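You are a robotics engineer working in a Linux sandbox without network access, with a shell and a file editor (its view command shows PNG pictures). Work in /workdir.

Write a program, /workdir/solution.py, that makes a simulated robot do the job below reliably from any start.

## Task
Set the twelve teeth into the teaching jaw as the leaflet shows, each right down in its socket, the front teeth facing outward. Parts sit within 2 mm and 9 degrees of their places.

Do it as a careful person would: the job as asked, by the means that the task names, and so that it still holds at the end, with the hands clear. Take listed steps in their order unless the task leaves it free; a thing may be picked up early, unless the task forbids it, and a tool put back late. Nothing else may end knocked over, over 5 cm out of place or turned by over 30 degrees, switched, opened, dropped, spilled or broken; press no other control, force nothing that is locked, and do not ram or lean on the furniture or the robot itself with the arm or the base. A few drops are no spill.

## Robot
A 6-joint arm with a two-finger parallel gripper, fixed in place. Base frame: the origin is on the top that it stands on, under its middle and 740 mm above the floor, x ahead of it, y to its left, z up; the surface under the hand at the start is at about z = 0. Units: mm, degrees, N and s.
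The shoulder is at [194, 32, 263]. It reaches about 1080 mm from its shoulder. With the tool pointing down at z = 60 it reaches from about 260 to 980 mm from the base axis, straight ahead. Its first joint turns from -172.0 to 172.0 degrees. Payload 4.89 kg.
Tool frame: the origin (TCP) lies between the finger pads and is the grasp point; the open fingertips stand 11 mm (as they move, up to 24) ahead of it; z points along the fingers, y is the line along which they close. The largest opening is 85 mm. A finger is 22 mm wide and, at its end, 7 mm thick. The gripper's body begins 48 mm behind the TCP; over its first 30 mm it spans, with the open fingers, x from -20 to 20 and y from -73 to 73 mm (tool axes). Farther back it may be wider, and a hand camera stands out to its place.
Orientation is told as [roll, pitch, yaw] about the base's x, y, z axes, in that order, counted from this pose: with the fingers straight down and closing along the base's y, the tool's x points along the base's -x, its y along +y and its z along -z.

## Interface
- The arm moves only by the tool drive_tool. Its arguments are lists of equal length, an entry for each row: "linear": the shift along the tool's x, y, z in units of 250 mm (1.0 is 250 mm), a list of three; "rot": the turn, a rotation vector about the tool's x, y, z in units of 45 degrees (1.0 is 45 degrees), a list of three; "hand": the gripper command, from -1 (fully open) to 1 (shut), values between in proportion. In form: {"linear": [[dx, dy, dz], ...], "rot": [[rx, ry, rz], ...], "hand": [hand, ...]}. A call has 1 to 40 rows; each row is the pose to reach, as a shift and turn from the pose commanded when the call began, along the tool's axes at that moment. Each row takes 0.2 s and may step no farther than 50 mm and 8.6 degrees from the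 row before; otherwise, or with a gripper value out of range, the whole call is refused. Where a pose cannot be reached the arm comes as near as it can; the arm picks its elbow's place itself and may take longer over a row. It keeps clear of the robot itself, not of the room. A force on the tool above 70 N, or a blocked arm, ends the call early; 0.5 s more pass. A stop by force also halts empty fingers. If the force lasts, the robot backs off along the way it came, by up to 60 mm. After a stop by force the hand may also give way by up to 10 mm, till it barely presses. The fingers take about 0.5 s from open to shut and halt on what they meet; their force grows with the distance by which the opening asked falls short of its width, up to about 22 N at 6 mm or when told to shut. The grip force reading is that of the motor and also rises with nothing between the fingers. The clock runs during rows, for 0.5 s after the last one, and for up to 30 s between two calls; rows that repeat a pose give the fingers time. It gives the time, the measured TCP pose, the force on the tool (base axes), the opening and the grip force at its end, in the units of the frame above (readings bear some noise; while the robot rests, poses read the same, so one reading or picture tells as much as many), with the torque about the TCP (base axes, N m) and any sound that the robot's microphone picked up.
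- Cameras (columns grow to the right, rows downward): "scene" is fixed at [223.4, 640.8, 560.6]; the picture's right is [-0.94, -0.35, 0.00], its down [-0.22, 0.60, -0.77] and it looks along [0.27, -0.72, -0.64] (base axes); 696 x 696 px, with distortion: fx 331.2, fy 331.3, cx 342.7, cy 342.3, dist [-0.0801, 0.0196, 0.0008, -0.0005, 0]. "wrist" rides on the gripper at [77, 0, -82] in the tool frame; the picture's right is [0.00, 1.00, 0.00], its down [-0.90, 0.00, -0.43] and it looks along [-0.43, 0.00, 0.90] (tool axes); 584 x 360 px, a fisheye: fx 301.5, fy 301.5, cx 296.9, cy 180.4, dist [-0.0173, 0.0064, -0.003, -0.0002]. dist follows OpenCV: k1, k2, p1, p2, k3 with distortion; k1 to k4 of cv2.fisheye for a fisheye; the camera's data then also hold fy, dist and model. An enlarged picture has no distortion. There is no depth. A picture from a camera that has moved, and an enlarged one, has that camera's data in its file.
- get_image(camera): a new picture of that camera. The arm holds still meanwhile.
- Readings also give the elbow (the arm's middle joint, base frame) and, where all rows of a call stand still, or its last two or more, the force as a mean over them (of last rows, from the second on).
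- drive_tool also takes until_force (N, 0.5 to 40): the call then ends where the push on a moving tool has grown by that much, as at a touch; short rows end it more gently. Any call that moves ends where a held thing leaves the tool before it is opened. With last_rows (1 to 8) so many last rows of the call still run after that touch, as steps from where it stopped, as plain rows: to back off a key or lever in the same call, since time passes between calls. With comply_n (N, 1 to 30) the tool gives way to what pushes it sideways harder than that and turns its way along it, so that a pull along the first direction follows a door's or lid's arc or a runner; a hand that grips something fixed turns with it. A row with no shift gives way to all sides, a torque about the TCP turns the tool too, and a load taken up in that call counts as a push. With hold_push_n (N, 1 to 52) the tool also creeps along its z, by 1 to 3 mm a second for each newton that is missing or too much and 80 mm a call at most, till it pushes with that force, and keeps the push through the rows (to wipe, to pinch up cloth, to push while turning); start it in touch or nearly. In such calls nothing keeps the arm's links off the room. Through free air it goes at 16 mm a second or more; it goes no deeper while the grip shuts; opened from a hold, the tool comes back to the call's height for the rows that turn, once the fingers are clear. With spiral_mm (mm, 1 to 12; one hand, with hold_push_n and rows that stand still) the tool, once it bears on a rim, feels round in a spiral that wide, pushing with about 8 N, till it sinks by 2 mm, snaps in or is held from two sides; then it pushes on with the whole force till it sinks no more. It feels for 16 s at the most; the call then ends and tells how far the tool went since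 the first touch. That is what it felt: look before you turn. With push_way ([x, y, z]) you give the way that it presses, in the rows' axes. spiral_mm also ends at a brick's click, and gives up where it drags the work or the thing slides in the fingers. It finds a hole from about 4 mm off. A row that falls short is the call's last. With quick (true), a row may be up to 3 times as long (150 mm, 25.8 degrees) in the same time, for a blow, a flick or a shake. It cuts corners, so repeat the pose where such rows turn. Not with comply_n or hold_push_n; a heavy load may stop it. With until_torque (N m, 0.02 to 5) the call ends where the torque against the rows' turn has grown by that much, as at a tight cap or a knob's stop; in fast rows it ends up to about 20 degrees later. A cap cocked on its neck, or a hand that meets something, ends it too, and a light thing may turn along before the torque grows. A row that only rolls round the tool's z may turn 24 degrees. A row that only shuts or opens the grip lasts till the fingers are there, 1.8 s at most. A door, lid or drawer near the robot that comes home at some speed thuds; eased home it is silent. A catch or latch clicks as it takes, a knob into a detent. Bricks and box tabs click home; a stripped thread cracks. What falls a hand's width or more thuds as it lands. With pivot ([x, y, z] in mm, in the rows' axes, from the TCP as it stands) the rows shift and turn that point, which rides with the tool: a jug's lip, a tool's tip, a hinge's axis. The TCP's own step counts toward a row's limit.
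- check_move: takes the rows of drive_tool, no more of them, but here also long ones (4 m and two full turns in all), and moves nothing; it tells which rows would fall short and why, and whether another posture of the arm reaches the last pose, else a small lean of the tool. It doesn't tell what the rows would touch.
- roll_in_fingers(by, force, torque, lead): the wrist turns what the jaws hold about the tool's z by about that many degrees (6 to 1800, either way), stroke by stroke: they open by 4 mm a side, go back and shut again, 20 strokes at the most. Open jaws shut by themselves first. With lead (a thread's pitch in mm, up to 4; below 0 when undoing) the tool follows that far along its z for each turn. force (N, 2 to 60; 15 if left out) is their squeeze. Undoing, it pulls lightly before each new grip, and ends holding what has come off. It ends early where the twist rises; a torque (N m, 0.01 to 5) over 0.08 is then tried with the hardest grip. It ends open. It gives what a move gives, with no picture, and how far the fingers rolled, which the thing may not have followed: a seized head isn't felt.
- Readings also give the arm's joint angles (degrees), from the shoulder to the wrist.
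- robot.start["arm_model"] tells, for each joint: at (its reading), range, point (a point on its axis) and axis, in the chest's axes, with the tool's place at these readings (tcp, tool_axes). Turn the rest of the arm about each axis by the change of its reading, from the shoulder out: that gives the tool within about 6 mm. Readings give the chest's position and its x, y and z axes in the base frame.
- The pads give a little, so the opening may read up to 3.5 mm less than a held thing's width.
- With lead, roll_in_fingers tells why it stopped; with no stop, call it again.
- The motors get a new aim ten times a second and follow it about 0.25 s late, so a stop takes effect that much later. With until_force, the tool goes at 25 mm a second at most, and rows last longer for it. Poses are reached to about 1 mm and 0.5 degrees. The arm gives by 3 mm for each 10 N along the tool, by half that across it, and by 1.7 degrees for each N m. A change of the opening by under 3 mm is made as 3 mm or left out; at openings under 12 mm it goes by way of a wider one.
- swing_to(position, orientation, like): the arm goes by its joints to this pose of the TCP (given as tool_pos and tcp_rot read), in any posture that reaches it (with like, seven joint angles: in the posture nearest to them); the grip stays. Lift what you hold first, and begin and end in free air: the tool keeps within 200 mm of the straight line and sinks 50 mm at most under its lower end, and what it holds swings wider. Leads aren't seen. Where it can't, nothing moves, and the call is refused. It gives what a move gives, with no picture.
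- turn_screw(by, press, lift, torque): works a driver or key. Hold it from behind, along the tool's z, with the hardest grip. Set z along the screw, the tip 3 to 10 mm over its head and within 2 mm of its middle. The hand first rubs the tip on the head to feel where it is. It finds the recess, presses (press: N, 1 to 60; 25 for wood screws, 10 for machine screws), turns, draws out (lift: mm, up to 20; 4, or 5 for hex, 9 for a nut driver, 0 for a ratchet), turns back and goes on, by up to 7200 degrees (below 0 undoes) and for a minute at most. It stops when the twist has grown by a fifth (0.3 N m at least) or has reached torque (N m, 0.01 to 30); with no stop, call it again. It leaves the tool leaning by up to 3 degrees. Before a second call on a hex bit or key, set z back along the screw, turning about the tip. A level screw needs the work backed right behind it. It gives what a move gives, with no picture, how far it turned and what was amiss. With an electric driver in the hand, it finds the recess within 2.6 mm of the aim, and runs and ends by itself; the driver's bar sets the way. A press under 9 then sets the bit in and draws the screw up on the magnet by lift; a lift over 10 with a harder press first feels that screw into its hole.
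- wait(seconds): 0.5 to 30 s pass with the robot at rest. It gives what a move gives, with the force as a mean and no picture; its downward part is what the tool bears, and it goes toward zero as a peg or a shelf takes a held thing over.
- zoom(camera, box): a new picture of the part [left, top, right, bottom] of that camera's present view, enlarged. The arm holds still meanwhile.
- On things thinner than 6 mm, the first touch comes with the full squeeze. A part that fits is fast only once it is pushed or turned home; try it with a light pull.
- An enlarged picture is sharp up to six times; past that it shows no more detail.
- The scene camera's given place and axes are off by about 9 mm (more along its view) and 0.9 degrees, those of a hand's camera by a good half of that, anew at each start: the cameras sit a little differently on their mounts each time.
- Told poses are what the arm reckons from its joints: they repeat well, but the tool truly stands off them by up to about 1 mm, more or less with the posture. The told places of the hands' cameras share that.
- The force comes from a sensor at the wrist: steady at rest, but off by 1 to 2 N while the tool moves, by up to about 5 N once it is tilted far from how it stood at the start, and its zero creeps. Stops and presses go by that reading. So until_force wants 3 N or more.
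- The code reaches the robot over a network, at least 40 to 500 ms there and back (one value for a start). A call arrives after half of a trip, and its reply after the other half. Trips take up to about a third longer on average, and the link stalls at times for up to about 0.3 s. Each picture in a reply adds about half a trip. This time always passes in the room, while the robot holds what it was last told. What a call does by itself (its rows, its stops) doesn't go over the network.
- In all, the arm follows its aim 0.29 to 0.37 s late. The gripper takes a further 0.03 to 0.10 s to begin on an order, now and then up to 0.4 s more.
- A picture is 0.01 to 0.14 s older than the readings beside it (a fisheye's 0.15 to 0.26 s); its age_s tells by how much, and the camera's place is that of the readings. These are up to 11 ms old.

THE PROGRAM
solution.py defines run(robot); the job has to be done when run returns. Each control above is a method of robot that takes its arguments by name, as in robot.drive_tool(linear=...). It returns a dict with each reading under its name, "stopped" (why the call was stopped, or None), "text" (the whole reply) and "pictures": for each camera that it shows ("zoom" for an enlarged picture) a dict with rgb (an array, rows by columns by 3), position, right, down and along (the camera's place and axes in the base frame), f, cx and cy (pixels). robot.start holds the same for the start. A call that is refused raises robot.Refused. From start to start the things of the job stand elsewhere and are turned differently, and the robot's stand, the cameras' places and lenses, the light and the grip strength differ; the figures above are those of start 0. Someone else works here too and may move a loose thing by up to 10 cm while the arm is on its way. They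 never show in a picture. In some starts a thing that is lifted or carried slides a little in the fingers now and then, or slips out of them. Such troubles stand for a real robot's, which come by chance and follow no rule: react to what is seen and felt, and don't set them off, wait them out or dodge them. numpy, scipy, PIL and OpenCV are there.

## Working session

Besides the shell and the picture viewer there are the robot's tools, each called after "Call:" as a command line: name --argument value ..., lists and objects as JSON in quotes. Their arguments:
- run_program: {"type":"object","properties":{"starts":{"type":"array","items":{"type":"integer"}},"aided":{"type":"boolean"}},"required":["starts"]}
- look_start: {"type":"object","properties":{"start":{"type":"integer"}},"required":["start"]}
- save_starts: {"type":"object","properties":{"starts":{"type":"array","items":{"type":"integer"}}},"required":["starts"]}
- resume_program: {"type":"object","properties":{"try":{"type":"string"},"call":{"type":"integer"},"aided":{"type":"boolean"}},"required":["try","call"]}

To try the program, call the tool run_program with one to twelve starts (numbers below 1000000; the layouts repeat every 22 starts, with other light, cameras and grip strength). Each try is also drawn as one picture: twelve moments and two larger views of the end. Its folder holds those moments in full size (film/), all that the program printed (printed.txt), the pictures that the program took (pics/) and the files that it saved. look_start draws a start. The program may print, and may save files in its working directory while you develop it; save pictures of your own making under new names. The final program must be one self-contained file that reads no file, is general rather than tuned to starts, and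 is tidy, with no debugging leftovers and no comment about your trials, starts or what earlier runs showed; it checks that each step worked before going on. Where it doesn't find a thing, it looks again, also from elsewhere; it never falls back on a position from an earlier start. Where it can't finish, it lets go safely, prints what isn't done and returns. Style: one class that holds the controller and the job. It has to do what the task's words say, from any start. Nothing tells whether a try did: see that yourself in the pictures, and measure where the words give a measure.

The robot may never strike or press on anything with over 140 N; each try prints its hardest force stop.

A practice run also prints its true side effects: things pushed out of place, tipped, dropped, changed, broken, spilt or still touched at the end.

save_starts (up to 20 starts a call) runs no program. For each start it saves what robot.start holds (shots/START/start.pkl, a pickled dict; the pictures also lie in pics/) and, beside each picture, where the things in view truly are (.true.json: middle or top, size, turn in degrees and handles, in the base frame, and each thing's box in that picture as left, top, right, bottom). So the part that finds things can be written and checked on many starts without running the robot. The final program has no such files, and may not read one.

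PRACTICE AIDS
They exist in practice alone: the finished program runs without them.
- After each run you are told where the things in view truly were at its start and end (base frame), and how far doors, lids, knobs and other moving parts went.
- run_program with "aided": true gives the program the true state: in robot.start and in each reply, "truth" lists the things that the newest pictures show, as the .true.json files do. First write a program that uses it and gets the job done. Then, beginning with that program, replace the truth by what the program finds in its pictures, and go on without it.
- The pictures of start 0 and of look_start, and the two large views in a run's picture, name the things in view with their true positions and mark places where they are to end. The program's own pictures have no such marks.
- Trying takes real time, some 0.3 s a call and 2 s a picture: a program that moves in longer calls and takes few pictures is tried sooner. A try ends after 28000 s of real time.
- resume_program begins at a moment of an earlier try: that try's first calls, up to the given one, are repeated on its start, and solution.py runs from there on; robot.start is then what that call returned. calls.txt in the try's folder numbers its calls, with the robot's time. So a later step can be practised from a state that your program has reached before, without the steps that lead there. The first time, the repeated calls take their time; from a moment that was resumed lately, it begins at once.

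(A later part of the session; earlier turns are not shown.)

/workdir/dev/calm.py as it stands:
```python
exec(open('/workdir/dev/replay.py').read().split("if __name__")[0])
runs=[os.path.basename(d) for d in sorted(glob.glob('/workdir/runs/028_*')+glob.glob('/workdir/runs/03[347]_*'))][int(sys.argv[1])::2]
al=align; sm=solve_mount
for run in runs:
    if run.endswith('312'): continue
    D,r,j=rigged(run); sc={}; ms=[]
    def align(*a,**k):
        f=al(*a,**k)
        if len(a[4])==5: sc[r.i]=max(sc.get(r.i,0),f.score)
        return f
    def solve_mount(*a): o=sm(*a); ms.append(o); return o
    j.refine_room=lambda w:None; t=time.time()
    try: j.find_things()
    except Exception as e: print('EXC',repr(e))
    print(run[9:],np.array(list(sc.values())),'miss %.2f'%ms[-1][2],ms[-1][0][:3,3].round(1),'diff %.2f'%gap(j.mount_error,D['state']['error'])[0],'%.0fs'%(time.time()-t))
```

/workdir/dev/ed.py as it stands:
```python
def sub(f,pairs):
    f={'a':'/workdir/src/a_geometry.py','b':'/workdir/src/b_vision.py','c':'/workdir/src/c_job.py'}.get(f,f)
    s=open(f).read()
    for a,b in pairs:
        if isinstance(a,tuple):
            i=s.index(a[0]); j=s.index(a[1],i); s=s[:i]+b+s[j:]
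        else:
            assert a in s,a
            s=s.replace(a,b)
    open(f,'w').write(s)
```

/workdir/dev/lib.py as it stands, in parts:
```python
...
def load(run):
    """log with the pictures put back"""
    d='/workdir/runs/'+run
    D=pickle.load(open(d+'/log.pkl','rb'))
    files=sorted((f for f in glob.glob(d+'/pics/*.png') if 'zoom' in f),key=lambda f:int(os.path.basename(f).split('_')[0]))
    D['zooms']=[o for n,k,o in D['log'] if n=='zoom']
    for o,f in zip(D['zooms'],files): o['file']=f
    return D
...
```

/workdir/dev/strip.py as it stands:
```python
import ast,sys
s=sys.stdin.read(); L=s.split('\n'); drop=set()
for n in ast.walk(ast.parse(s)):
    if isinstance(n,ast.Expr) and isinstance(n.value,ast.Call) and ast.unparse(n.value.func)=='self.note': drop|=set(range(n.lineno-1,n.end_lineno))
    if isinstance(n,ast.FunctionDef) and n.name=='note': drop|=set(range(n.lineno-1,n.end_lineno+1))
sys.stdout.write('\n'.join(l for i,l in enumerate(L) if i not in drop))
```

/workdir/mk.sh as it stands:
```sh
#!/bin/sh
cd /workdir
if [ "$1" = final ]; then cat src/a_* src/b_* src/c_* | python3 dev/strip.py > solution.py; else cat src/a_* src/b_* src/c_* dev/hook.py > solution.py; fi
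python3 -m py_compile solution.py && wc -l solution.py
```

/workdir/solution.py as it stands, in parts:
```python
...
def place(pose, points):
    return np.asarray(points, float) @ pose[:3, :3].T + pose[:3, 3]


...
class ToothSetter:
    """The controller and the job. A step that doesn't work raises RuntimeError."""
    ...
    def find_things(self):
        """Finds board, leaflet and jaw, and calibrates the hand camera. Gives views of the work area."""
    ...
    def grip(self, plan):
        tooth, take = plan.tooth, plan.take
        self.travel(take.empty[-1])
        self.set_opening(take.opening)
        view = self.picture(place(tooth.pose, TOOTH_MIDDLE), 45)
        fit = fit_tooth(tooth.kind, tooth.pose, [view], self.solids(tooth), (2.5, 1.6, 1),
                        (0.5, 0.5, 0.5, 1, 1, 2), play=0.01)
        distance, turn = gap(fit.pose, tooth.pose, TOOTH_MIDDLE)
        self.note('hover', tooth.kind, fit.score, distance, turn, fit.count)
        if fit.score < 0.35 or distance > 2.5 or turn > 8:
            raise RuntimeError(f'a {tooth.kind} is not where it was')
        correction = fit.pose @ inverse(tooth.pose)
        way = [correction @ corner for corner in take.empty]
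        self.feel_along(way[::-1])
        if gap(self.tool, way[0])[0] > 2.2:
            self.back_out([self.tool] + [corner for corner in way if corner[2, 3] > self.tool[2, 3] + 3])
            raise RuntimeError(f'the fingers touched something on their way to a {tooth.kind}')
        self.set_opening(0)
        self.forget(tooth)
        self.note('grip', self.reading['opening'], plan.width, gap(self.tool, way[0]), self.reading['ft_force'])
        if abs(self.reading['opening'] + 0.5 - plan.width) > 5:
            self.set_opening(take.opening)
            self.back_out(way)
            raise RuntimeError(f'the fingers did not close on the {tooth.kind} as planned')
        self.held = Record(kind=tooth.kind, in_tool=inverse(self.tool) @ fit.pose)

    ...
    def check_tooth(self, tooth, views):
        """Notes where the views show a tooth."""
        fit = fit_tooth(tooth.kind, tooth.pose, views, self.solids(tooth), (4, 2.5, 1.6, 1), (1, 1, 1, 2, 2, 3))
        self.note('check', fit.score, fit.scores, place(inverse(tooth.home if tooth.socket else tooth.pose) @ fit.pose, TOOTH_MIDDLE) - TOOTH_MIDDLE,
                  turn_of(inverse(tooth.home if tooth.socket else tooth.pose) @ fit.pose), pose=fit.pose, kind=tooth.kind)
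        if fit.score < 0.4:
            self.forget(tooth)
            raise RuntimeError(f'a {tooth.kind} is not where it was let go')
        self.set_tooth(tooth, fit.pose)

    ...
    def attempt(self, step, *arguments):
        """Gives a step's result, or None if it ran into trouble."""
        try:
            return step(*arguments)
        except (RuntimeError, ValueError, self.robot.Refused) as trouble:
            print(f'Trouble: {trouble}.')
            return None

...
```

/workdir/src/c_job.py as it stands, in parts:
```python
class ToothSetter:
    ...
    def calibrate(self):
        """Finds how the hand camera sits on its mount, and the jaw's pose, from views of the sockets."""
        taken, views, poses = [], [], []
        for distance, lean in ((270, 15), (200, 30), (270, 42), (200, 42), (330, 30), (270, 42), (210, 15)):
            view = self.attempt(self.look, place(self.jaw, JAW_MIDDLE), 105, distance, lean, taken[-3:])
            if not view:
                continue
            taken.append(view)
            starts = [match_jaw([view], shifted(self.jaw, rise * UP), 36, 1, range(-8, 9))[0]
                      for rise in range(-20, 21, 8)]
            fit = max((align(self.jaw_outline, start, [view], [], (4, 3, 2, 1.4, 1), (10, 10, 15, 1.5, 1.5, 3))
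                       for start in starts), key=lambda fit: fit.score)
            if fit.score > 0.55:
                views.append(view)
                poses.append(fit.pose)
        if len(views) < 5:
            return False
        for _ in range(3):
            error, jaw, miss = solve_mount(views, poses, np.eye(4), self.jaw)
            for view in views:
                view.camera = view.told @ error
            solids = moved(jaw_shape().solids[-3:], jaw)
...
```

```bash
cd /workdir && (timeout 560 python3 dev/calm.py 0 > /tmp/c0.txt 2>&1 &  timeout 560 python3 dev/calm.py 1 > /tmp/c1.txt 2>&1; wait); cat /tmp/c0.txt /tmp/c1.txt
```

```text
114 [0.95 0.95 0.95 0.92 0.95 0.95 0.94] miss 0.12 [1.4 3.3 4. ] diff 0.03 5s
121 [0.95 0.93 0.94 0.94 0.94 0.96 0.94] miss 0.12 [ 1.5 -8.1  4.4] diff 0.02 5s
125 [0.95 0.95 0.96 0.88 0.94 0.95 0.93] miss 0.10 [-1.6 -2.7 -0.6] diff 0.01 5s
130 [0.95 0.94 0.96 0.95 0.92 0.96 0.94] miss 0.11 [ 0.9  0.  -3. ] diff 0.01 5s
200 [0.95 0.93 0.95 0.94 0.95 0.92 0.95] miss 0.12 [-3.2  2.6 11.2] diff 0.02 5s
202 [0.95 0.94 0.95 0.9  0.96 0.95 0.95] miss 0.15 [-7.2  2.5 -3.4] diff 0.03 5s
210 [0.94 0.92 0.9  0.95 0.93 0.91 0.91] miss 0.11 [3.6 0.8 9.9] diff 0.02 5s
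212 [0.95 0.92 0.94 0.94 0.94 0.91 0.93] miss 0.15 [0.3 4.2 1.8] diff 0.04 5s
214 [0.95 0.93 0.93 0.93 0.93 0.9  0.92] miss 0.18 [ 1.2  7.  -1.2] diff 0.01 5s
216 [0.94 0.94 0.9  0.95 0.95 0.94 0.94] miss 0.15 [-0.5 -4.4  4.9] diff 0.03 5s
218 [0.93 0.92 0.92 0.92 0.92 0.95 0.93] miss 0.07 [-3.3  3.7 -4.1] diff 0.01 5s
220 [0.94 0.9  0.93 0.91 0.94 0.9  0.92] miss 0.14 [ 7.4  0.3 -2.4] diff 0.03 5s
223 [0.95 0.94 0.95 0.95 0.95 0.94 0.94] miss 0.11 [0.8 2.  0.3] diff 0.03 5s
311 [0.94 0.94 0.95 0.94 0.89 0.88 0.89] miss 0.10 [ -1.4   3.7 -10.1] diff 10.87 5s
313 [0.92 0.94 0.94 0.93 0.93 0.94 0.94] miss 0.16 [3.7 0.8 5.7] diff 0.01 5s
315 [0.94 0.93 0.93 0.94 0.93 0.95 0.95] miss 0.10 [ 0.1 -0.2 -7.1] diff 0.02 5s
321 [0.95 0.94 0.95 0.93 0.95 0.93 0.93] miss 0.14 [-0.5  1.9 -1.5] diff 0.02 5s
324 [0.96 0.93 0.92 0.95 0.94 0.95 0.94] miss 0.09 [ 0.6 -0.3  7.6] diff 0.03 5s
326 [0.94 0.93 0.9  0.93 0.94 0.93 0.93] miss 0.13 [-7.   2.2 -4.2] diff 0.05 5s
119 [0.95 0.95 0.93 0.95 0.94 0.96 0.96] miss 0.09 [3.  6.5 3. ] diff 0.00 5s
123 [0.94 0.94 0.94 0.91 0.93 0.93 0.94] miss 0.14 [ 4.2 -3.9  1. ] diff 0.02 5s
126 [0.96 0.92 0.95 0.93 0.95 0.9  0.95] miss 0.20 [-2.5 -2.8 -4.4] diff 0.05 5s
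131 [0.95 0.92 0.92 0.94 0.94 0.93 0.95] miss 0.08 [ 2.8 -1.   8.6] diff 0.02 5s
201 [0.95 0.94 0.95 0.94 0.94 0.94 0.94] miss 0.16 [ 0.5 -2.6 -0.8] diff 0.02 5s
204 [0.94 0.95 0.95 0.94 0.95 0.94 0.94] miss 0.14 [-4.5  2.9 -3.6] diff 0.01 5s
211 [0.96 0.94 0.96 0.95 0.96 0.94 0.94] miss 0.16 [-2.3  7.5  3.4] diff 0.00 5s
213 [0.94 0.93 0.94 0.93 0.92 0.95 0.94] miss 0.10 [ 0.7  3.  -2.7] diff 0.03 5s
215 [0.95 0.92 0.93 0.92 0.95 0.9  0.95] miss 0.16 [-0.1  1.1  8.8] diff 0.02 5s
217 [0.94 0.94 0.88 0.89 0.91 0.91 0.9 ] miss 0.15 [-3.   0.2 -9.5] diff 0.42 5s
219 [0.95 0.94 0.92 0.93 0.94 0.92 0.93] miss 0.22 [ 1.6  3.7 -3.6] diff 0.04 5s
221 [0.97 0.94 0.96 0.96 0.95 0.93 0.95] miss 0.09 [-2.1  1.3  9. ] diff 0.02 5s
310 [0.95 0.93 0.94 0.93 0.95 0.92 0.93] miss 0.16 [0.  3.5 1.4] diff 0.05 5s
314 [0.94 0.93 0.9  0.94 0.66 0.93 0.94] miss 0.10 [-2.3 -2.9 -2.2] diff 0.67 5s
320 [0.95 0.95 0.93 0.95 0.93 0.93 0.93] miss 0.15 [-4.7 -2.9 -2.3] diff 0.03 5s
322 [0.95 0.95 0.96 0.94 0.94 0.95 0.95] miss 0.17 [-0.6  1.2  3.4] diff 0.02 5s
325 [0.95 0.94 0.91 0.94 0.95 0.92 0.94] miss 0.15 [3.1 1.9 4.4] diff 0.02 5s
```

```bash
cd /workdir && python3 - <<'E'
exec(open('dev/ed.py').read())
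sub('c',[("if fit.score > 0.55:\n                views.append(view)","if fit.score > 0.7:\n                views.append(view)"),
("f'a {tooth.kind} is not where it was'","f'the {tooth.kind} is not where it was'"),
("on their way to a {tooth.kind}","on their way to the {tooth.kind}"),
("f'a {tooth.kind} is not where it was let go'","f'the {tooth.kind} is not where it was let go'")])
E
./mk.sh && cat >> solution.py <<'E'


def _set(j):
    j.find_things()
    T=[t for t in j.robot.truth if 'jaw' in t['name']] if j.robot.truth else []
    print('found %s mount %s' % (place(j.jaw,(0,-4.6,0)).round(1), j.mount_error[:3,3].round(1)))
ToothSetter.set_teeth=_set
_r=ToothSetter.run
ToothSetter.run=lambda j:(j.attempt(j.set_teeth))
E
python3 - <<'E'
import pickle
D=pickle.load(open('/workdir/runs/037_start310/log.pkl','rb'))
print(D['log'][0][2]['truth'][0])
E
```

```text
1895 solution.py
{'name': 'teaching jaw', 'centre': [577.0, -263.0, 43.0], 'size': [216.0, 190.0, 61.0], 'yaw': 165.0, 'tilt': 0, 'foot_top_z': [12.0, 73.0]}
```

Call:
run_program --starts '[311,312,330,331,333,334,338,339,340,341,349,351]' --aided true

```text
start 311: the program ran to its end; ended at 126 s after 47 calls; force stops 0; side effects: none; picture: runs/038_start311/film.png
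truly, at the start (base frame, mm): teaching jaw middle [204.0, -466.0, 43.0], turned -72.0 degrees; model incisor middle [168.0, -269.0, 36.0], turned -84.0 degrees; model incisor middle [401.0, -366.0, 24.0], turned 34.0 degrees; model incisor middle [352.0, -233.0, 36.0], turned 172.0 degrees; model incisor middle [337.0, -279.0, 36.0], turned 0.0 degrees; model canine middle [407.0, -705.0, 9.0], turned -72.0 degrees; model canine middle [322.0, -834.0, 27.0], turned -44.0 degrees; model premolar middle [371.0, -419.0, 34.0], turned -177.0 degrees; model premolar middle [172.0, -231.0, 34.0], turned -80.0 degrees; model premolar middle [404.0, -539.0, 22.0], turned -133.0 degrees; model premolar middle [138.0, -665.0, 8.0], turned -106.0 degrees; model molar middle [169.0, -88.0, 13.0], turned 34.0 degrees; model molar middle [395.0, -767.0, 22.0], turned 0.0 degrees; tooth board middle [263.0, -459.0, 14.0], turned -89.0 degrees
truly, at the end (base frame, mm): teaching jaw middle [204.0, -466.0, 43.0], turned -72.0 degrees; model incisor middle [168.0, -269.0, 36.0], turned -84.0 degrees; model incisor middle [401.0, -366.0, 24.0], turned 34.0 degrees; model incisor middle [352.0, -233.0, 36.0], turned 172.0 degrees; model incisor middle [337.0, -279.0, 36.0], turned 0.0 degrees; model canine middle [407.0, -705.0, 9.0], turned -72.0 degrees; model canine middle [322.0, -834.0, 27.0], turned -44.0 degrees; model premolar middle [371.0, -419.0, 34.0], turned -177.0 degrees; model premolar middle [172.0, -231.0, 34.0], turned -80.0 degrees; model premolar middle [404.0, -539.0, 22.0], turned -133.0 degrees; model premolar middle [138.0, -665.0, 8.0], turned -106.0 degrees; model molar middle [169.0, -88.0, 13.0], turned 34.0 degrees; model molar middle [395.0, -767.0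, 22.0], turned 0.0 degrees; tooth board middle [263.0, -459.0, 14.0], turned -89.0 degrees
found [ 203.8 -465.7   49.2] mount [-1.6  4.1 -9.9]
cpu 6 seated 0

start 312: the program ran to its end; ended at 142 s after 49 calls; force stops 0; side effects: none; picture: runs/038_start312/film.png
truly, at the start (base frame, mm): teaching jaw middle [576.0, -146.0, 43.0], turned -166.0 degrees; model incisor middle [451.0, 32.0, 24.0], turned -118.0 degrees; model incisor middle [471.0, -10.0, 36.0], turned 82.0 degrees; model incisor middle [852.0, 54.0, 24.0], turned 4.0 degrees; model incisor middle [666.0, 95.0, 6.0], turned -22.0 degrees; model canine middle [209.0, -237.0, 27.0], turned 27.0 degrees; model canine middle [536.0, 36.0, 39.0], turned 67.0 degrees; model premolar middle [641.0, 12.0, 34.0], turned 59.0 degrees; model premolar middle [907.0, -81.0, 22.0], turned -122.0 degrees; model premolar middle [558.0, -23.0, 34.0], turned 178.0 degrees; model premolar middle [188.0, -201.0, 22.0], turned 88.0 degrees; model molar middle [812.0, -108.0, 34.0], turned 84.0 degrees; model molar middle [265.0, -306.0, 13.0], turned 23.0 degrees; tooth board middle [537.0, -77.0, 14.0], turned -166.0 degrees; leaflet middle [565.0, -366.0, 133.0], turned -166.0 degrees
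truly, at the end (base frame, mm): teaching jaw middle [576.0, -146.0, 43.0], turned -166.0 degrees; model incisor middle [451.0, 32.0, 24.0], turned -118.0 degrees; model incisor middle [471.0, -10.0, 36.0], turned 82.0 degrees; model incisor middle [852.0, 54.0, 24.0], turned 4.0 degrees; model incisor middle [666.0, 95.0, 6.0], turned -22.0 degrees; model canine middle [209.0, -237.0, 27.0], turned 27.0 degrees; model canine middle [536.0, 36.0, 39.0], turned 67.0 degrees; model premolar middle [641.0, 12.0, 34.0], turned 59.0 degrees; model premolar middle [907.0, -81.0, 22.0], turned -122.0 degrees; model premolar middle [558.0, -23.0, 34.0], turned 178.0 degrees; model premolar middle [188.0, -201.0, 22.0], turned 88.0 degrees; model molar middle [812.0, -108.0, 34.0], turned 84.0 degrees; model molar middle [265.0, -306.0, 13.0], turned 23.0 degrees; leaflet middle [565.0, -366.0, 133.0], turned -166.0 degrees; tooth board middle [537.0, -77.0, 14.0], turned -166.0 degrees
found [ 575.6 -145.6   50.2] mount [-5.7 -5.1 -2.3]
cpu 7 seated 0

start 330: the program ran to its end; ended at 130 s after 51 calls; force stops 0; side effects: none; picture: runs/038_start330/film.png
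truly, at the start (base frame, mm): teaching jaw middle [587.0, -146.0, 43.0], turned -166.0 degrees; model incisor middle [751.0, -189.0, 36.0], turned -64.0 degrees; model incisor middle [939.0, -183.0, 24.0], turned 95.0 degrees; model incisor middle [904.0, 49.0, 24.0], turned -58.0 degrees; model incisor middle [938.0, -117.0, 24.0], turned -146.0 degrees; model canine middle [277.0, -133.0, 39.0], turned 179.0 degrees; model canine middle [441.0, -30.0, 9.0], turned 62.0 degrees; model premolar middle [575.0, 6.0, 22.0], turned 80.0 degrees; model premolar middle [799.0, -3.0, 34.0], turned 135.0 degrees; model premolar middle [366.0, -314.0, 34.0], turned -121.0 degrees; model premolar middle [171.0, -233.0, 8.0], turned 173.0 degrees; model molar middle [793.0, -230.0, 22.0], turned -177.0 degrees; model molar middle [448.0, -293.0, 34.0], turned -29.0 degrees; tooth board middle [588.0, -149.0, 14.0], turned -166.0 degrees; leaflet middle [699.0, -396.0, 133.0], turned -164.0 degrees
truly, at the end (base frame, mm): teaching jaw middle [587.0, -146.0, 43.0], turned -166.0 degrees; model incisor middle [751.0, -189.0, 36.0], turned -64.0 degrees; model incisor middle [939.0, -183.0, 24.0], turned 95.0 degrees; model incisor middle [904.0, 49.0, 24.0], turned -58.0 degrees; model incisor middle [938.0, -117.0, 24.0], turned -146.0 degrees; model canine middle [277.0, -133.0, 39.0], turned 179.0 degrees; model canine middle [441.0, -30.0, 9.0], turned 62.0 degrees; model premolar middle [575.0, 6.0, 22.0], turned 80.0 degrees; model premolar middle [799.0, -3.0, 34.0], turned 135.0 degrees; model premolar middle [366.0, -314.0, 34.0], turned -121.0 degrees; model premolar middle [171.0, -233.0, 8.0], turned 173.0 degrees; model molar middle [793.0, -230.0, 22.0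], turned -177.0 degrees; model molar middle [448.0, -293.0, 34.0], turned -29.0 degrees; leaflet middle [699.0, -396.0, 133.0], turned -164.0 degrees; tooth board middle [588.0, -149.0, 14.0], turned -166.0 degrees
found [ 587.  -145.4   49.8] mount [-0.   0.9  8.3]
cpu 7 seated 0

start 331: the program ran to its end; ended at 124 s after 50 calls; force stops 0; side effects: none; picture: runs/038_start331/film.png
truly, at the start (base frame, mm): teaching jaw middle [426.0, -299.0, 43.0], turned 171.0 degrees; model incisor middle [804.0, -435.0, 24.0], turned -107.0 degrees; model incisor middle [697.0, -430.0, 36.0], turned 146.0 degrees; model incisor middle [744.0, -266.0, 36.0], turned -74.0 degrees; model incisor middle [644.0, -209.0, 24.0], turned -70.0 degrees; model canine middle [81.0, -292.0, 27.0], turned -122.0 degrees; model canine middle [338.0, -414.0, 27.0], turned 3.0 degrees; model premolar middle [200.0, -180.0, 34.0], turned 23.0 degrees; model premolar middle [831.0, -332.0, 22.0], turned -100.0 degrees; model premolar middle [142.0, -370.0, 34.0], turned 104.0 degrees; model premolar middle [255.0, -199.0, 34.0], turned -151.0 degrees; model molar middle [561.0, -150.0, 22.0], turned -11.0 degrees; model molar middle [238.0, -407.0, 17.0], turned -36.0 degrees; tooth board middle [426.0, -302.0, 14.0], turned 171.0 degrees
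truly, at the end (base frame, mm): teaching jaw middle [426.0, -299.0, 43.0], turned 171.0 degrees; model incisor middle [804.0, -435.0, 24.0], turned -107.0 degrees; model incisor middle [697.0, -430.0, 36.0], turned 146.0 degrees; model incisor middle [744.0, -266.0, 36.0], turned -74.0 degrees; model incisor middle [644.0, -209.0, 24.0], turned -70.0 degrees; model canine middle [81.0, -292.0, 27.0], turned -122.0 degrees; model canine middle [338.0, -414.0, 27.0], turned 3.0 degrees; model premolar middle [200.0, -180.0, 34.0], turned 23.0 degrees; model premolar middle [831.0, -332.0, 22.0], turned -100.0 degrees; model premolar middle [142.0, -370.0, 34.0], turned 104.0 degrees; model premolar middle [255.0, -199.0, 34.0], turned -151.0 degrees; model molar middle [561.0, -150.0, 22.0], turned -11.0 degrees; model molar middle [238.0, -407.0, 17.0], turned -36.0 degrees; leaflet middle [420.0, -559.0, 133.0], turned 169.0 degrees; tooth board middle [426.0, -302.0, 14.0], turned 171.0 degrees
found [ 426.5 -298.5   50. ] mount [-1.4 -0.6 -1.5]
cpu 7 seated 0

start 333: the program ran to its end; ended at 108 s after 46 calls; force stops 0; side effects: none; picture: runs/038_start333/film.png
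truly, at the start (base frame, mm): teaching jaw middle [204.0, -466.0, 43.0], turned -72.0 degrees; model incisor middle [168.0, -269.0, 36.0], turned -84.0 degrees; model incisor middle [401.0, -366.0, 24.0], turned 34.0 degrees; model incisor middle [352.0, -233.0, 36.0], turned 172.0 degrees; model incisor middle [337.0, -279.0, 36.0], turned 0.0 degrees; model canine middle [407.0, -705.0, 9.0], turned -72.0 degrees; model canine middle [322.0, -834.0, 27.0], turned -44.0 degrees; model premolar middle [371.0, -419.0, 34.0], turned -177.0 degrees; model premolar middle [172.0, -231.0, 34.0], turned -80.0 degrees; model premolar middle [404.0, -539.0, 22.0], turned -133.0 degrees; model premolar middle [138.0, -665.0, 8.0], turned -106.0 degrees; model molar middle [169.0, -88.0, 13.0], turned 34.0 degrees; model molar middle [395.0, -767.0, 22.0], turned 0.0 degrees; tooth board middle [263.0, -459.0, 14.0], turned -89.0 degrees
truly, at the end (base frame, mm): teaching jaw middle [204.0, -466.0, 43.0], turned -72.0 degrees; model incisor middle [168.0, -269.0, 36.0], turned -84.0 degrees; model incisor middle [401.0, -366.0, 24.0], turned 34.0 degrees; model incisor middle [352.0, -233.0, 36.0], turned 172.0 degrees; model incisor middle [337.0, -279.0, 36.0], turned 0.0 degrees; model canine middle [407.0, -705.0, 9.0], turned -72.0 degrees; model canine middle [322.0, -834.0, 27.0], turned -44.0 degrees; model premolar middle [371.0, -419.0, 34.0], turned -177.0 degrees; model premolar middle [172.0, -231.0, 34.0], turned -80.0 degrees; model premolar middle [404.0, -539.0, 22.0], turned -133.0 degrees; model premolar middle [138.0, -665.0, 8.0], turned -106.0 degrees; model molar middle [169.0, -88.0, 13.0], turned 34.0 degrees; model molar middle [395.0, -767.0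, 22.0], turned 0.0 degrees; tooth board middle [263.0, -459.0, 14.0], turned -89.0 degrees
found [ 203.5 -464.5   50. ] mount [-0.1  0.4 -7.4]
cpu 6 seated 0

start 334: the program ran to its end; ended at 141 s after 53 calls; force stops 0; side effects: none; picture: runs/038_start334/film.png
truly, at the start (base frame, mm): teaching jaw middle [576.0, -146.0, 43.0], turned -166.0 degrees; model incisor middle [451.0, 32.0, 24.0], turned -118.0 degrees; model incisor middle [471.0, -10.0, 36.0], turned 82.0 degrees; model incisor middle [852.0, 54.0, 24.0], turned 4.0 degrees; model incisor middle [666.0, 95.0, 6.0], turned -22.0 degrees; model canine middle [209.0, -237.0, 27.0], turned 27.0 degrees; model canine middle [536.0, 36.0, 39.0], turned 67.0 degrees; model premolar middle [641.0, 12.0, 34.0], turned 59.0 degrees; model premolar middle [907.0, -81.0, 22.0], turned -122.0 degrees; model premolar middle [558.0, -23.0, 34.0], turned 178.0 degrees; model premolar middle [188.0, -201.0, 22.0], turned 88.0 degrees; model molar middle [812.0, -108.0, 34.0], turned 84.0 degrees; model molar middle [265.0, -306.0, 13.0], turned 23.0 degrees; leaflet middle [565.0, -366.0, 133.0], turned -166.0 degrees; tooth board middle [537.0, -77.0, 14.0], turned -166.0 degrees
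truly, at the end (base frame, mm): teaching jaw middle [576.0, -146.0, 43.0], turned -166.0 degrees; model incisor middle [451.0, 32.0, 24.0], turned -118.0 degrees; model incisor middle [471.0, -10.0, 36.0], turned 82.0 degrees; model incisor middle [852.0, 54.0, 24.0], turned 4.0 degrees; model incisor middle [666.0, 95.0, 6.0], turned -22.0 degrees; model canine middle [209.0, -237.0, 27.0], turned 27.0 degrees; model canine middle [536.0, 36.0, 39.0], turned 67.0 degrees; model premolar middle [641.0, 12.0, 34.0], turned 59.0 degrees; model premolar middle [907.0, -81.0, 22.0], turned -122.0 degrees; model premolar middle [558.0, -23.0, 34.0], turned 178.0 degrees; model premolar middle [188.0, -201.0, 22.0], turned 88.0 degrees; model molar middle [812.0, -108.0, 34.0], turned 84.0 degrees; model molar middle [265.0, -306.0, 13.0], turned 23.0 degrees; leaflet middle [565.0, -366.0, 133.0], turned -166.0 degrees; tooth board middle [537.0, -77.0, 14.0], turned -166.0 degrees
found [ 575.9 -145.2   49.8] mount [ 0.7  1.2 -3.6]
cpu 7 seated 0

start 338: the program ran to its end; ended at 117 s after 49 calls; force stops 0; side effects: none; picture: runs/038_start338/film.png
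truly, at the start (base frame, mm): teaching jaw middle [493.0, 94.0, 43.0], turned -19.0 degrees; model incisor middle [199.0, 106.0, 36.0], turned 97.0 degrees; model incisor middle [602.0, 264.0, 24.0], turned 56.0 degrees; model incisor middle [236.0, 310.0, 36.0], turned 36.0 degrees; model incisor middle [329.0, 52.0, 24.0], turned -98.0 degrees; model canine middle [749.0, 220.0, 27.0], turned -123.0 degrees; model canine middle [885.0, 160.0, 27.0], turned 22.0 degrees; model premolar middle [657.0, 257.0, 8.0], turned -24.0 degrees; model premolar middle [317.0, 288.0, 34.0], turned -4.0 degrees; model premolar middle [704.0, 25.0, 34.0], turned -81.0 degrees; model premolar middle [767.0, -34.0, 22.0], turned -16.0 degrees; model molar middle [254.0, 104.0, 34.0], turned -99.0 degrees; model molar middle [858.0, 116.0, 22.0], turned 28.0 degrees
truly, at the end (base frame, mm): teaching jaw middle [493.0, 94.0, 43.0], turned -19.0 degrees; model incisor middle [199.0, 106.0, 36.0], turned 97.0 degrees; model incisor middle [602.0, 264.0, 24.0], turned 56.0 degrees; model incisor middle [236.0, 310.0, 36.0], turned 36.0 degrees; model incisor middle [329.0, 52.0, 24.0], turned -98.0 degrees; model canine middle [749.0, 220.0, 27.0], turned -123.0 degrees; model canine middle [885.0, 160.0, 27.0], turned 22.0 degrees; model premolar middle [657.0, 257.0, 8.0], turned -24.0 degrees; model premolar middle [317.0, 288.0, 34.0], turned -4.0 degrees; model premolar middle [704.0, 25.0, 34.0], turned -81.0 degrees; model premolar middle [767.0, -34.0, 22.0], turned -16.0 degrees; model molar middle [254.0, 104.0, 34.0], turned -99.0 degrees; model molar middle [858.0, 116.0, 22.0], turned 28.0 degrees; leaflet middle [499.0, 427.0, 133.0], turned -15.0 degrees; tooth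 board middle [508.0, 147.0, 14.0], turned -11.0 degrees
found [491.4  95.1  51.2] mount [ -3.2   3.8 -16.7]
cpu 6 seated 0

start 339: the program ran to its end; ended at 149 s after 52 calls; force stops 0; side effects: none; picture: runs/038_start339/film.png
truly, at the start (base frame, mm): teaching jaw middle [501.0, -205.0, 43.0], turned -43.0 degrees; model incisor middle [459.0, -38.0, 36.0], turned -112.0 degrees; model incisor middle [552.0, -24.0, 24.0], turned 145.0 degrees; model incisor middle [331.0, 126.0, 24.0], turned -130.0 degrees; model incisor middle [352.0, -228.0, 24.0], turned 53.0 degrees; model canine middle [539.0, -377.0, 39.0], turned -139.0 degrees; model canine middle [873.0, -298.0, 11.0], turned -134.0 degrees; model premolar middle [672.0, -249.0, 35.0], turned -102.0 degrees; model premolar middle [375.0, 21.0, 35.0], turned 97.0 degrees; model premolar middle [667.0, -468.0, 35.0], turned 154.0 degrees; model premolar middle [808.0, -423.0, 23.0], turned -72.0 degrees; model molar middle [270.0, -96.0, 34.0], turned -116.0 degrees; model molar middle [734.0, -370.0, 34.0], turned -43.0 degrees
truly, at the end (base frame, mm): teaching jaw middle [501.0, -205.0, 43.0], turned -43.0 degrees; model incisor middle [459.0, -38.0, 36.0], turned -112.0 degrees; model incisor middle [552.0, -24.0, 24.0], turned 145.0 degrees; model incisor middle [331.0, 126.0, 24.0], turned -130.0 degrees; model incisor middle [352.0, -228.0, 24.0], turned 53.0 degrees; model canine middle [539.0, -377.0, 39.0], turned -139.0 degrees; model canine middle [873.0, -298.0, 11.0], turned -134.0 degrees; model premolar middle [672.0, -249.0, 35.0], turned -102.0 degrees; model premolar middle [375.0, 21.0, 35.0], turned 97.0 degrees; model premolar middle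 [667.0, -468.0, 35.0], turned 154.0 degrees; model premolar middle [808.0, -423.0, 23.0], turned -72.0 degrees; model molar middle [270.0, -96.0, 34.0], turned -116.0 degrees; model molar middle [734.0, -370.0, 34.0], turned -43.0 degrees; leaflet middle [646.0, 78.0, 133.0], turned -48.0 degrees
found [ 500.  -205.1   49.8] mount [ 4.5  0.3 -2.5]
cpu 7 seated 0

start 340: the program ran to its end; ended at 120 s after 49 calls; force stops 0; side effects: none; picture: runs/038_start340/film.png
truly, at the start (base frame, mm): teaching jaw middle [555.0, -110.0, 43.0], turned 9.0 degrees; model incisor middle [365.0, -261.0, 24.0], turned 167.0 degrees; model incisor middle [606.0, 62.0, 24.0], turned 143.0 degrees; model incisor middle [316.0, -233.0, 36.0], turned 162.0 degrees; model incisor middle [315.0, -19.0, 24.0], turned 173.0 degrees; model canine middle [651.0, 43.0, 9.0], turned 6.0 degrees; model canine middle [782.0, -108.0, 39.0], turned 9.0 degrees; model premolar middle [823.0, -206.0, 8.0], turned 75.0 degrees; model premolar middle [249.0, -233.0, 34.0], turned -30.0 degrees; model premolar middle [660.0, 81.0, 23.0], turned 110.0 degrees; model premolar middle [822.0, 30.0, 34.0], turned 122.0 degrees; model molar middle [365.0, 22.0, 13.0], turned 37.0 degrees; model molar middle [910.0, 71.0, 22.0], turned 122.0 degrees; leaflet middle [632.0, 229.0, 133.0], turned 13.0 degrees; tooth board middle [554.0, -107.0, 14.0], turned 9.0 degrees
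truly, at the end (base frame, mm): teaching jaw middle [555.0, -110.0, 43.0], turned 9.0 degrees; model incisor middle [365.0, -261.0, 24.0], turned 167.0 degrees; model incisor middle [606.0, 62.0, 24.0], turned 143.0 degrees; model incisor middle [316.0, -233.0, 36.0], turned 162.0 degrees; model incisor middle [315.0, -19.0, 24.0], turned 173.0 degrees; model canine middle [651.0, 43.0, 9.0], turned 6.0 degrees; model canine middle [782.0, -108.0, 39.0], turned 9.0 degrees; model premolar middle [823.0, -206.0, 8.0], turned 75.0 degrees; model premolar middle [249.0, -233.0, 34.0], turned -30.0 degrees; model premolar middle [660.0, 81.0, 23.0], turned 110.0 degrees; model premolar middle [822.0, 30.0, 34.0], turned 122.0 degrees; model molar middle [365.0, 22.0, 13.0], turned 37.0 degrees; model molar middle [910.0, 71.0, 22.0], turned 122.0 degrees; tooth board middle [554.0, -107.0, 14.0], turned 9.0 degrees
found [ 554.8 -110.2   50.1] mount [-4.7  2.2 -5.2]
cpu 6 seated 0

start 341: the program ran to its end; ended at 124 s after 50 calls; force stops 0; side effects: none; picture: runs/038_start341/film.png
truly, at the start (base frame, mm): teaching jaw middle [584.0, -9.0, 43.0], turned -72.0 degrees; model incisor middle [665.0, 236.0, 24.0], turned -15.0 degrees; model incisor middle [827.0, 32.0, 24.0], turned 64.0 degrees; model incisor middle [906.0, 201.0, 24.0], turned 122.0 degrees; model incisor middle [887.0, 80.0, 24.0], turned 129.0 degrees; model canine middle [359.0, 8.0, 39.0], turned -69.0 degrees; model canine middle [570.0, 227.0, 9.0], turned 11.0 degrees; model premolar middle [459.0, 111.0, 22.0], turned 38.0 degrees; model premolar middle [786.0, 260.0, 34.0], turned -116.0 degrees; model premolar middle [367.0, -230.0, 22.0], turned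 156.0 degrees; model premolar middle [333.0, -28.0, 34.0], turned 13.0 degrees; model molar middle [772.0, 308.0, 22.0], turned -68.0 degrees; model molar middle [308.0, -204.0, 13.0], turned 94.0 degrees; tooth board middle [603.0, 46.0, 14.0], turned -149.0 degrees
truly, at the end (base frame, mm): teaching jaw middle [584.0, -9.0, 43.0], turned -72.0 degrees; model incisor middle [665.0, 236.0, 24.0], turned -15.0 degrees; model incisor middle [827.0, 32.0, 24.0], turned 64.0 degrees; model incisor middle [906.0, 201.0, 24.0], turned 122.0 degrees; model incisor middle [887.0, 80.0, 24.0], turned 129.0 degrees; model canine middle [359.0, 8.0, 39.0], turned -69.0 degrees; model canine middle [570.0, 227.0, 9.0], turned 11.0 degrees; model premolar middle [459.0, 111.0, 22.0], turned 38.0 degrees; model premolar middle [786.0, 260.0, 34.0], turned -116.0 degrees; model premolar middle [367.0, -230.0, 22.0], turned 156.0 degrees; model premolar middle [333.0, -28.0, 34.0], turned 13.0 degrees; model molar middle [772.0, 308.0, 22.0], turned -68.0 degrees; model molar middle [308.0, -204.0, 13.0], turned 94.0 degrees; leaflet middle [753.0, -200.0, 133.0], turned -147.0 degrees; tooth board middle [603.0, 46.0, 14.0], turned -149.0 degrees
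found [583.6  -8.9  49.9] mount [4.2 4.1 5.5]
cpu 6 seated 0

start 349: the program ran to its end; ended at 138 s after 50 calls; force stops 0; side effects: none; picture: runs/038_start349/film.png
truly, at the start (base frame, mm): teaching jaw middle [324.0, -475.0, 43.0], turned 100.0 degrees; model incisor middle [367.0, -846.0, 24.0], turned -173.0 degrees; model incisor middle [250.0, -688.0, 36.0], turned -168.0 degrees; model incisor middle [326.0, -816.0, 24.0], turned 101.0 degrees; model incisor middle [498.0, -686.0, 6.0], turned -82.0 degrees; model canine middle [174.0, -195.0, 39.0], turned 44.0 degrees; model canine middle [443.0, -394.0, 27.0], turned 107.0 degrees; model premolar middle [182.0, -132.0, 22.0], turned 136.0 degrees; model premolar middle [470.0, -566.0, 22.0], turned 174.0 degrees; model premolar middle [180.0, -417.0, 22.0], turned 83.0 degrees; model premolar middle [150.0, -263.0, 22.0], turned -109.0 degrees; model molar middle [455.0, -659.0, 34.0], turned -81.0 degrees; model molar middle [401.0, -178.0, 22.0], turned 128.0 degrees; tooth board middle [322.0, -475.0, 14.0], turned 100.0 degrees
truly, at the end (base frame, mm): teaching jaw middle [324.0, -475.0, 43.0], turned 100.0 degrees; model incisor middle [367.0, -846.0, 24.0], turned -173.0 degrees; model incisor middle [250.0, -688.0, 36.0], turned -168.0 degrees; model incisor middle [326.0, -816.0, 24.0], turned 101.0 degrees; model incisor middle [498.0, -686.0, 6.0], turned -82.0 degrees; model canine middle [174.0, -195.0, 39.0], turned 44.0 degrees; model canine middle [443.0, -394.0, 27.0], turned 107.0 degrees; model premolar middle [182.0, -132.0, 22.0], turned 136.0 degrees; model premolar middle [470.0, -566.0, 22.0], turned 174.0 degrees; model premolar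 middle [180.0, -417.0, 22.0], turned 83.0 degrees; model premolar middle [150.0, -263.0, 22.0], turned -109.0 degrees; model molar middle [455.0, -659.0, 34.0], turned -81.0 degrees; model molar middle [401.0, -178.0, 22.0], turned 128.0 degrees; leaflet middle [50.0, -570.0, 133.0], turned 104.0 degrees; tooth board middle [322.0, -475.0, 14.0], turned 100.0 degrees
found [ 324.9 -474.6   50.2] mount [-3.1  0.1 -1.1]
cpu 7 seated 0

start 351: the program ran to its end; ended at 120 s after 48 calls; force stops 0; side effects: none; picture: runs/038_start351/film.png
truly, at the start (base frame, mm): teaching jaw middle [504.0, -232.0, 43.0], turned 125.0 degrees; model incisor middle [849.0, -302.0, 24.0], turned 81.0 degrees; model incisor middle [805.0, -437.0, 24.0], turned -91.0 degrees; model incisor middle [809.0, -195.0, 24.0], turned -129.0 degrees; model incisor middle [744.0, -445.0, 24.0], turned -174.0 degrees; model canine middle [292.0, -195.0, 39.0], turned 50.0 degrees; model canine middle [276.0, -374.0, 39.0], turned -17.0 degrees; model premolar middle [238.0, -420.0, 22.0], turned -38.0 degrees; model premolar middle [495.0, -426.0, 22.0], turned 42.0 degrees; model premolar middle [378.0, -416.0, 22.0], turned -165.0 degrees; model premolar middle [165.0, -310.0, 34.0], turned 141.0 degrees; model molar middle [858.0, -321.0, 14.0], turned -173.0 degrees; model molar middle [108.0, -385.0, 14.0], turned -159.0 degrees; leaflet middle [426.0, -563.0, 133.0], turned 178.0 degrees; tooth board middle [495.0, -300.0, 14.0], turned 176.0 degrees
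truly, at the end (base frame, mm): teaching jaw middle [504.0, -232.0, 43.0], turned 125.0 degrees; model incisor middle [849.0, -302.0, 24.0], turned 81.0 degrees; model incisor middle [805.0, -437.0, 24.0], turned -91.0 degrees; model incisor middle [809.0, -195.0, 24.0], turned -129.0 degrees; model incisor middle [744.0, -445.0, 24.0], turned -174.0 degrees; model canine middle [292.0, -195.0, 39.0], turned 50.0 degrees; model canine middle [276.0, -374.0, 39.0], turned -17.0 degrees; model premolar middle [238.0, -420.0, 22.0], turned -38.0 degrees; model premolar middle [495.0, -426.0, 22.0], turned 42.0 degrees; model premolar middle [378.0, -416.0, 22.0], turned -165.0 degrees; model premolar middle [165.0, -310.0, 34.0], turned 141.0 degrees; model molar middle [858.0, -321.0, 14.0], turned -173.0 degrees; model molar middle [108.0, -385.0, 14.0], turned -159.0 degrees; tooth board middle [495.0, -300.0, 14.0], turned 176.0 degrees
found [ 504.1 -231.6   49.9] mount [-0.7  1.2 -0.7]
cpu 6 seated 0
```

```bash
cd /workdir && python3 - <<'E'
exec(open('dev/ed.py').read())
sub('c',[("for rise in range(-20, 21, 8)]","for rise in range(-28, 29, 8)]")])
E
./mk.sh && cat >> solution.py <<'E'


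def _set(j):
    j.find_things()
    print('found %s mount %s' % (place(j.jaw,(0,-4.6,0)).round(1), j.mount_error[:3,3].round(1)))
ToothSetter.set_teeth=_set
_g=ToothSetter.glances
ToothSetter.glances=lambda j: itertools.islice(_g(j),1,None)
ToothSetter.run=lambda j:(j.attempt(j.set_teeth))
E
```

```text
1895 solution.py
```

Call:
run_program --starts '[352,355,362,369]' --aided true

```text
start 352: the program ran to its end; ended at 144 s after 60 calls; force stops 0; side effects: none; picture: runs/039_start352/film.png
truly, at the start (base frame, mm): teaching jaw middle [587.0, -146.0, 43.0], turned -166.0 degrees; model incisor middle [751.0, -189.0, 36.0], turned -64.0 degrees; model incisor middle [939.0, -183.0, 24.0], turned 95.0 degrees; model incisor middle [904.0, 49.0, 24.0], turned -58.0 degrees; model incisor middle [938.0, -117.0, 24.0], turned -146.0 degrees; model canine middle [277.0, -133.0, 39.0], turned 179.0 degrees; model canine middle [441.0, -30.0, 9.0], turned 62.0 degrees; model premolar middle [575.0, 6.0, 22.0], turned 80.0 degrees; model premolar middle [799.0, -3.0, 34.0], turned 135.0 degrees; model premolar middle [366.0, -314.0, 34.0], turned -121.0 degrees; model premolar middle [171.0, -233.0, 8.0], turned 173.0 degrees; model molar middle [793.0, -230.0, 22.0], turned -177.0 degrees; model molar middle [448.0, -293.0, 34.0], turned -29.0 degrees; tooth board middle [588.0, -149.0, 14.0], turned -166.0 degrees
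truly, at the end (base frame, mm): teaching jaw middle [587.0, -146.0, 43.0], turned -166.0 degrees; model incisor middle [751.0, -189.0, 36.0], turned -64.0 degrees; model incisor middle [939.0, -183.0, 24.0], turned 95.0 degrees; model incisor middle [904.0, 49.0, 24.0], turned -58.0 degrees; model incisor middle [938.0, -117.0, 24.0], turned -146.0 degrees; model canine middle [277.0, -133.0, 39.0], turned 179.0 degrees; model canine middle [441.0, -30.0, 9.0], turned 62.0 degrees; model premolar middle [575.0, 6.0, 22.0], turned 80.0 degrees; model premolar middle [799.0, -3.0, 34.0], turned 135.0 degrees; model premolar middle [366.0, -314.0, 34.0], turned -121.0 degrees; model premolar middle [171.0, -233.0, 8.0], turned 173.0 degrees; model molar middle [793.0, -230.0, 22.0], turned -177.0 degrees; model molar middle [448.0, -293.0, 34.0], turned -29.0 degrees; leaflet middle [699.0, -396.0, 133.0], turned -164.0 degrees; tooth board middle [588.0, -149.0, 14.0], turned -166.0 degrees
found [ 585.7 -146.7   50.4] mount [-0.6  0.5  6.7]
cpu 8 seated 0

start 355: the program ran to its end; ended at 153 s after 61 calls; force stops 0; side effects: none; picture: runs/039_start355/film.png
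truly, at the start (base frame, mm): teaching jaw middle [203.0, -466.0, 43.0], turned -72.0 degrees; model incisor middle [168.0, -269.0, 36.0], turned -84.0 degrees; model incisor middle [401.0, -366.0, 24.0], turned 34.0 degrees; model incisor middle [351.0, -233.0, 36.0], turned 172.0 degrees; model incisor middle [337.0, -279.0, 36.0], turned 0.0 degrees; model canine middle [407.0, -705.0, 9.0], turned -72.0 degrees; model canine middle [322.0, -834.0, 27.0], turned -44.0 degrees; model premolar middle [371.0, -419.0, 34.0], turned -177.0 degrees; model premolar middle [172.0, -231.0, 34.0], turned -80.0 degrees; model premolar middle [404.0, -540.0, 22.0], turned -133.0 degrees; model premolar middle [138.0, -665.0, 8.0], turned -106.0 degrees; model molar middle [169.0, -88.0, 13.0], turned 34.0 degrees; model molar middle [395.0, -767.0, 22.0], turned 0.0 degrees; leaflet middle [544.0, -543.0, 133.0], turned -91.0 degrees; tooth board middle [263.0, -459.0, 14.0], turned -89.0 degrees
truly, at the end (base frame, mm): teaching jaw middle [203.0, -466.0, 43.0], turned -72.0 degrees; model incisor middle [168.0, -269.0, 36.0], turned -84.0 degrees; model incisor middle [401.0, -366.0, 24.0], turned 34.0 degrees; model incisor middle [351.0, -233.0, 36.0], turned 172.0 degrees; model incisor middle [337.0, -279.0, 36.0], turned 0.0 degrees; model canine middle [407.0, -705.0, 9.0], turned -72.0 degrees; model canine middle [322.0, -834.0, 27.0], turned -44.0 degrees; model premolar middle [371.0, -419.0, 34.0], turned -177.0 degrees; model premolar middle [172.0, -231.0, 34.0], turned -80.0 degrees; model premolar middle [404.0, -540.0, 22.0], turned -133.0 degrees; model premolar middle [138.0, -665.0, 8.0], turned -106.0 degrees; model molar middle [169.0, -88.0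, 13.0], turned 34.0 degrees; model molar middle [395.0, -767.0, 22.0], turned 0.0 degrees
found [ 203.4 -466.2   49.7] mount [-0.5  4.5  9.4]
cpu 8 seated 0

start 362: the program ran to its end; ended at 162 s after 64 calls; force stops 0; side effects: none; picture: runs/039_start362/film.png
truly, at the start (base frame, mm): teaching jaw middle [556.0, -110.0, 43.0], turned 8.0 degrees; model incisor middle [366.0, -261.0, 24.0], turned 167.0 degrees; model incisor middle [607.0, 62.0, 24.0], turned 143.0 degrees; model incisor middle [317.0, -233.0, 36.0], turned 162.0 degrees; model incisor middle [316.0, -20.0, 24.0], turned 173.0 degrees; model canine middle [652.0, 42.0, 9.0], turned 6.0 degrees; model canine middle [783.0, -109.0, 39.0], turned 8.0 degrees; model premolar middle [824.0, -206.0, 8.0], turned 75.0 degrees; model premolar middle [249.0, -233.0, 34.0], turned -30.0 degrees; model premolar middle [661.0, 80.0, 23.0], turned 110.0 degrees; model premolar middle [823.0, 30.0, 34.0], turned 122.0 degrees; model molar middle [366.0, 22.0, 13.0], turned 37.0 degrees; model molar middle [911.0, 70.0, 22.0], turned 122.0 degrees; leaflet middle [633.0, 228.0, 133.0], turned 13.0 degrees
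truly, at the end (base frame, mm): teaching jaw middle [556.0, -110.0, 43.0], turned 8.0 degrees; model incisor middle [366.0, -261.0, 24.0], turned 167.0 degrees; model incisor middle [607.0, 62.0, 24.0], turned 143.0 degrees; model incisor middle [317.0, -233.0, 36.0], turned 162.0 degrees; model incisor middle [316.0, -20.0, 24.0], turned 173.0 degrees; model canine middle [652.0, 42.0, 9.0], turned 6.0 degrees; model canine middle [783.0, -109.0, 39.0], turned 8.0 degrees; model premolar middle [824.0, -206.0, 8.0], turned 75.0 degrees; model premolar middle [249.0, -233.0, 34.0], turned -30.0 degrees; model premolar middle [661.0, 80.0, 23.0], turned 110.0 degrees; model premolar middle [823.0, 30.0, 34.0], turned 122.0 degrees; model molar middle [366.0, 22.0, 13.0], turned 37.0 degrees; model molar middle [911.0, 70.0, 22.0], turned 122.0 degrees; tooth board middle [555.0, -107.0, 14.0], turned 8.0 degrees
found [ 555.9 -110.2   50.1] mount [ 3.4 -2.3  1.6]
cpu 8 seated 0

start 369: the program ran to its end; ended at 119 s after 54 calls; force stops 0; side effects: none; picture: runs/039_start369/film.png
truly, at the start (base frame, mm): teaching jaw middle [462.0, -459.0, 43.0], turned 118.0 degrees; model incisor middle [602.0, -689.0, 8.0], turned -57.0 degrees; model incisor middle [359.0, -720.0, 36.0], turned 97.0 degrees; model incisor middle [341.0, -622.0, 36.0], turned 50.0 degrees; model incisor middle [436.0, -802.0, 24.0], turned 101.0 degrees; model canine middle [208.0, -124.0, 27.0], turned -20.0 degrees; model canine middle [275.0, -368.0, 39.0], turned -73.0 degrees; model premolar middle [266.0, -201.0, 35.0], turned 54.0 degrees; model premolar middle [505.0, -804.0, 8.0], turned -106.0 degrees; model premolar middle [258.0, -389.0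, 10.0], turned 45.0 degrees; model premolar middle [252.0, -252.0, 35.0], turned 106.0 degrees; model molar middle [545.0, -635.0, 34.0], turned 2.0 degrees; model molar middle [450.0, -182.0, 34.0], turned 89.0 degrees; leaflet middle [139.0, -471.0, 133.0], turned 104.0 degrees; tooth board middle [407.0, -462.0, 14.0], turned 104.0 degrees
truly, at the end (base frame, mm): teaching jaw middle [462.0, -459.0, 43.0], turned 118.0 degrees; model incisor middle [602.0, -689.0, 8.0], turned -57.0 degrees; model incisor middle [359.0, -720.0, 36.0], turned 97.0 degrees; model incisor middle [341.0, -622.0, 36.0], turned 50.0 degrees; model incisor middle [436.0, -802.0, 24.0], turned 101.0 degrees; model canine middle [208.0, -124.0, 27.0], turned -20.0 degrees; model canine middle [275.0, -368.0, 39.0], turned -73.0 degrees; model premolar middle [266.0, -201.0, 35.0], turned 54.0 degrees; model premolar middle [505.0, -804.0, 8.0], turned -106.0 degrees; model premolar middle [258.0, -389.0, 10.0], turned 45.0 degrees; model premolar middle [252.0, -252.0, 35.0], turned 106.0 degrees; model molar middle [545.0, -635.0, 34.0], turned 2.0 degrees; model molar middle [450.0, -182.0, 34.0], turned 89.0 degrees; leaflet middle [139.0, -471.0, 133.0], turned 104.0 degrees; tooth board middle [407.0, -462.0, 14.0], turned 104.0 degrees
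found [ 461.8 -458.5   49.8] mount [ 1.8  4.1 -3.3]
cpu 8 seated 0
```

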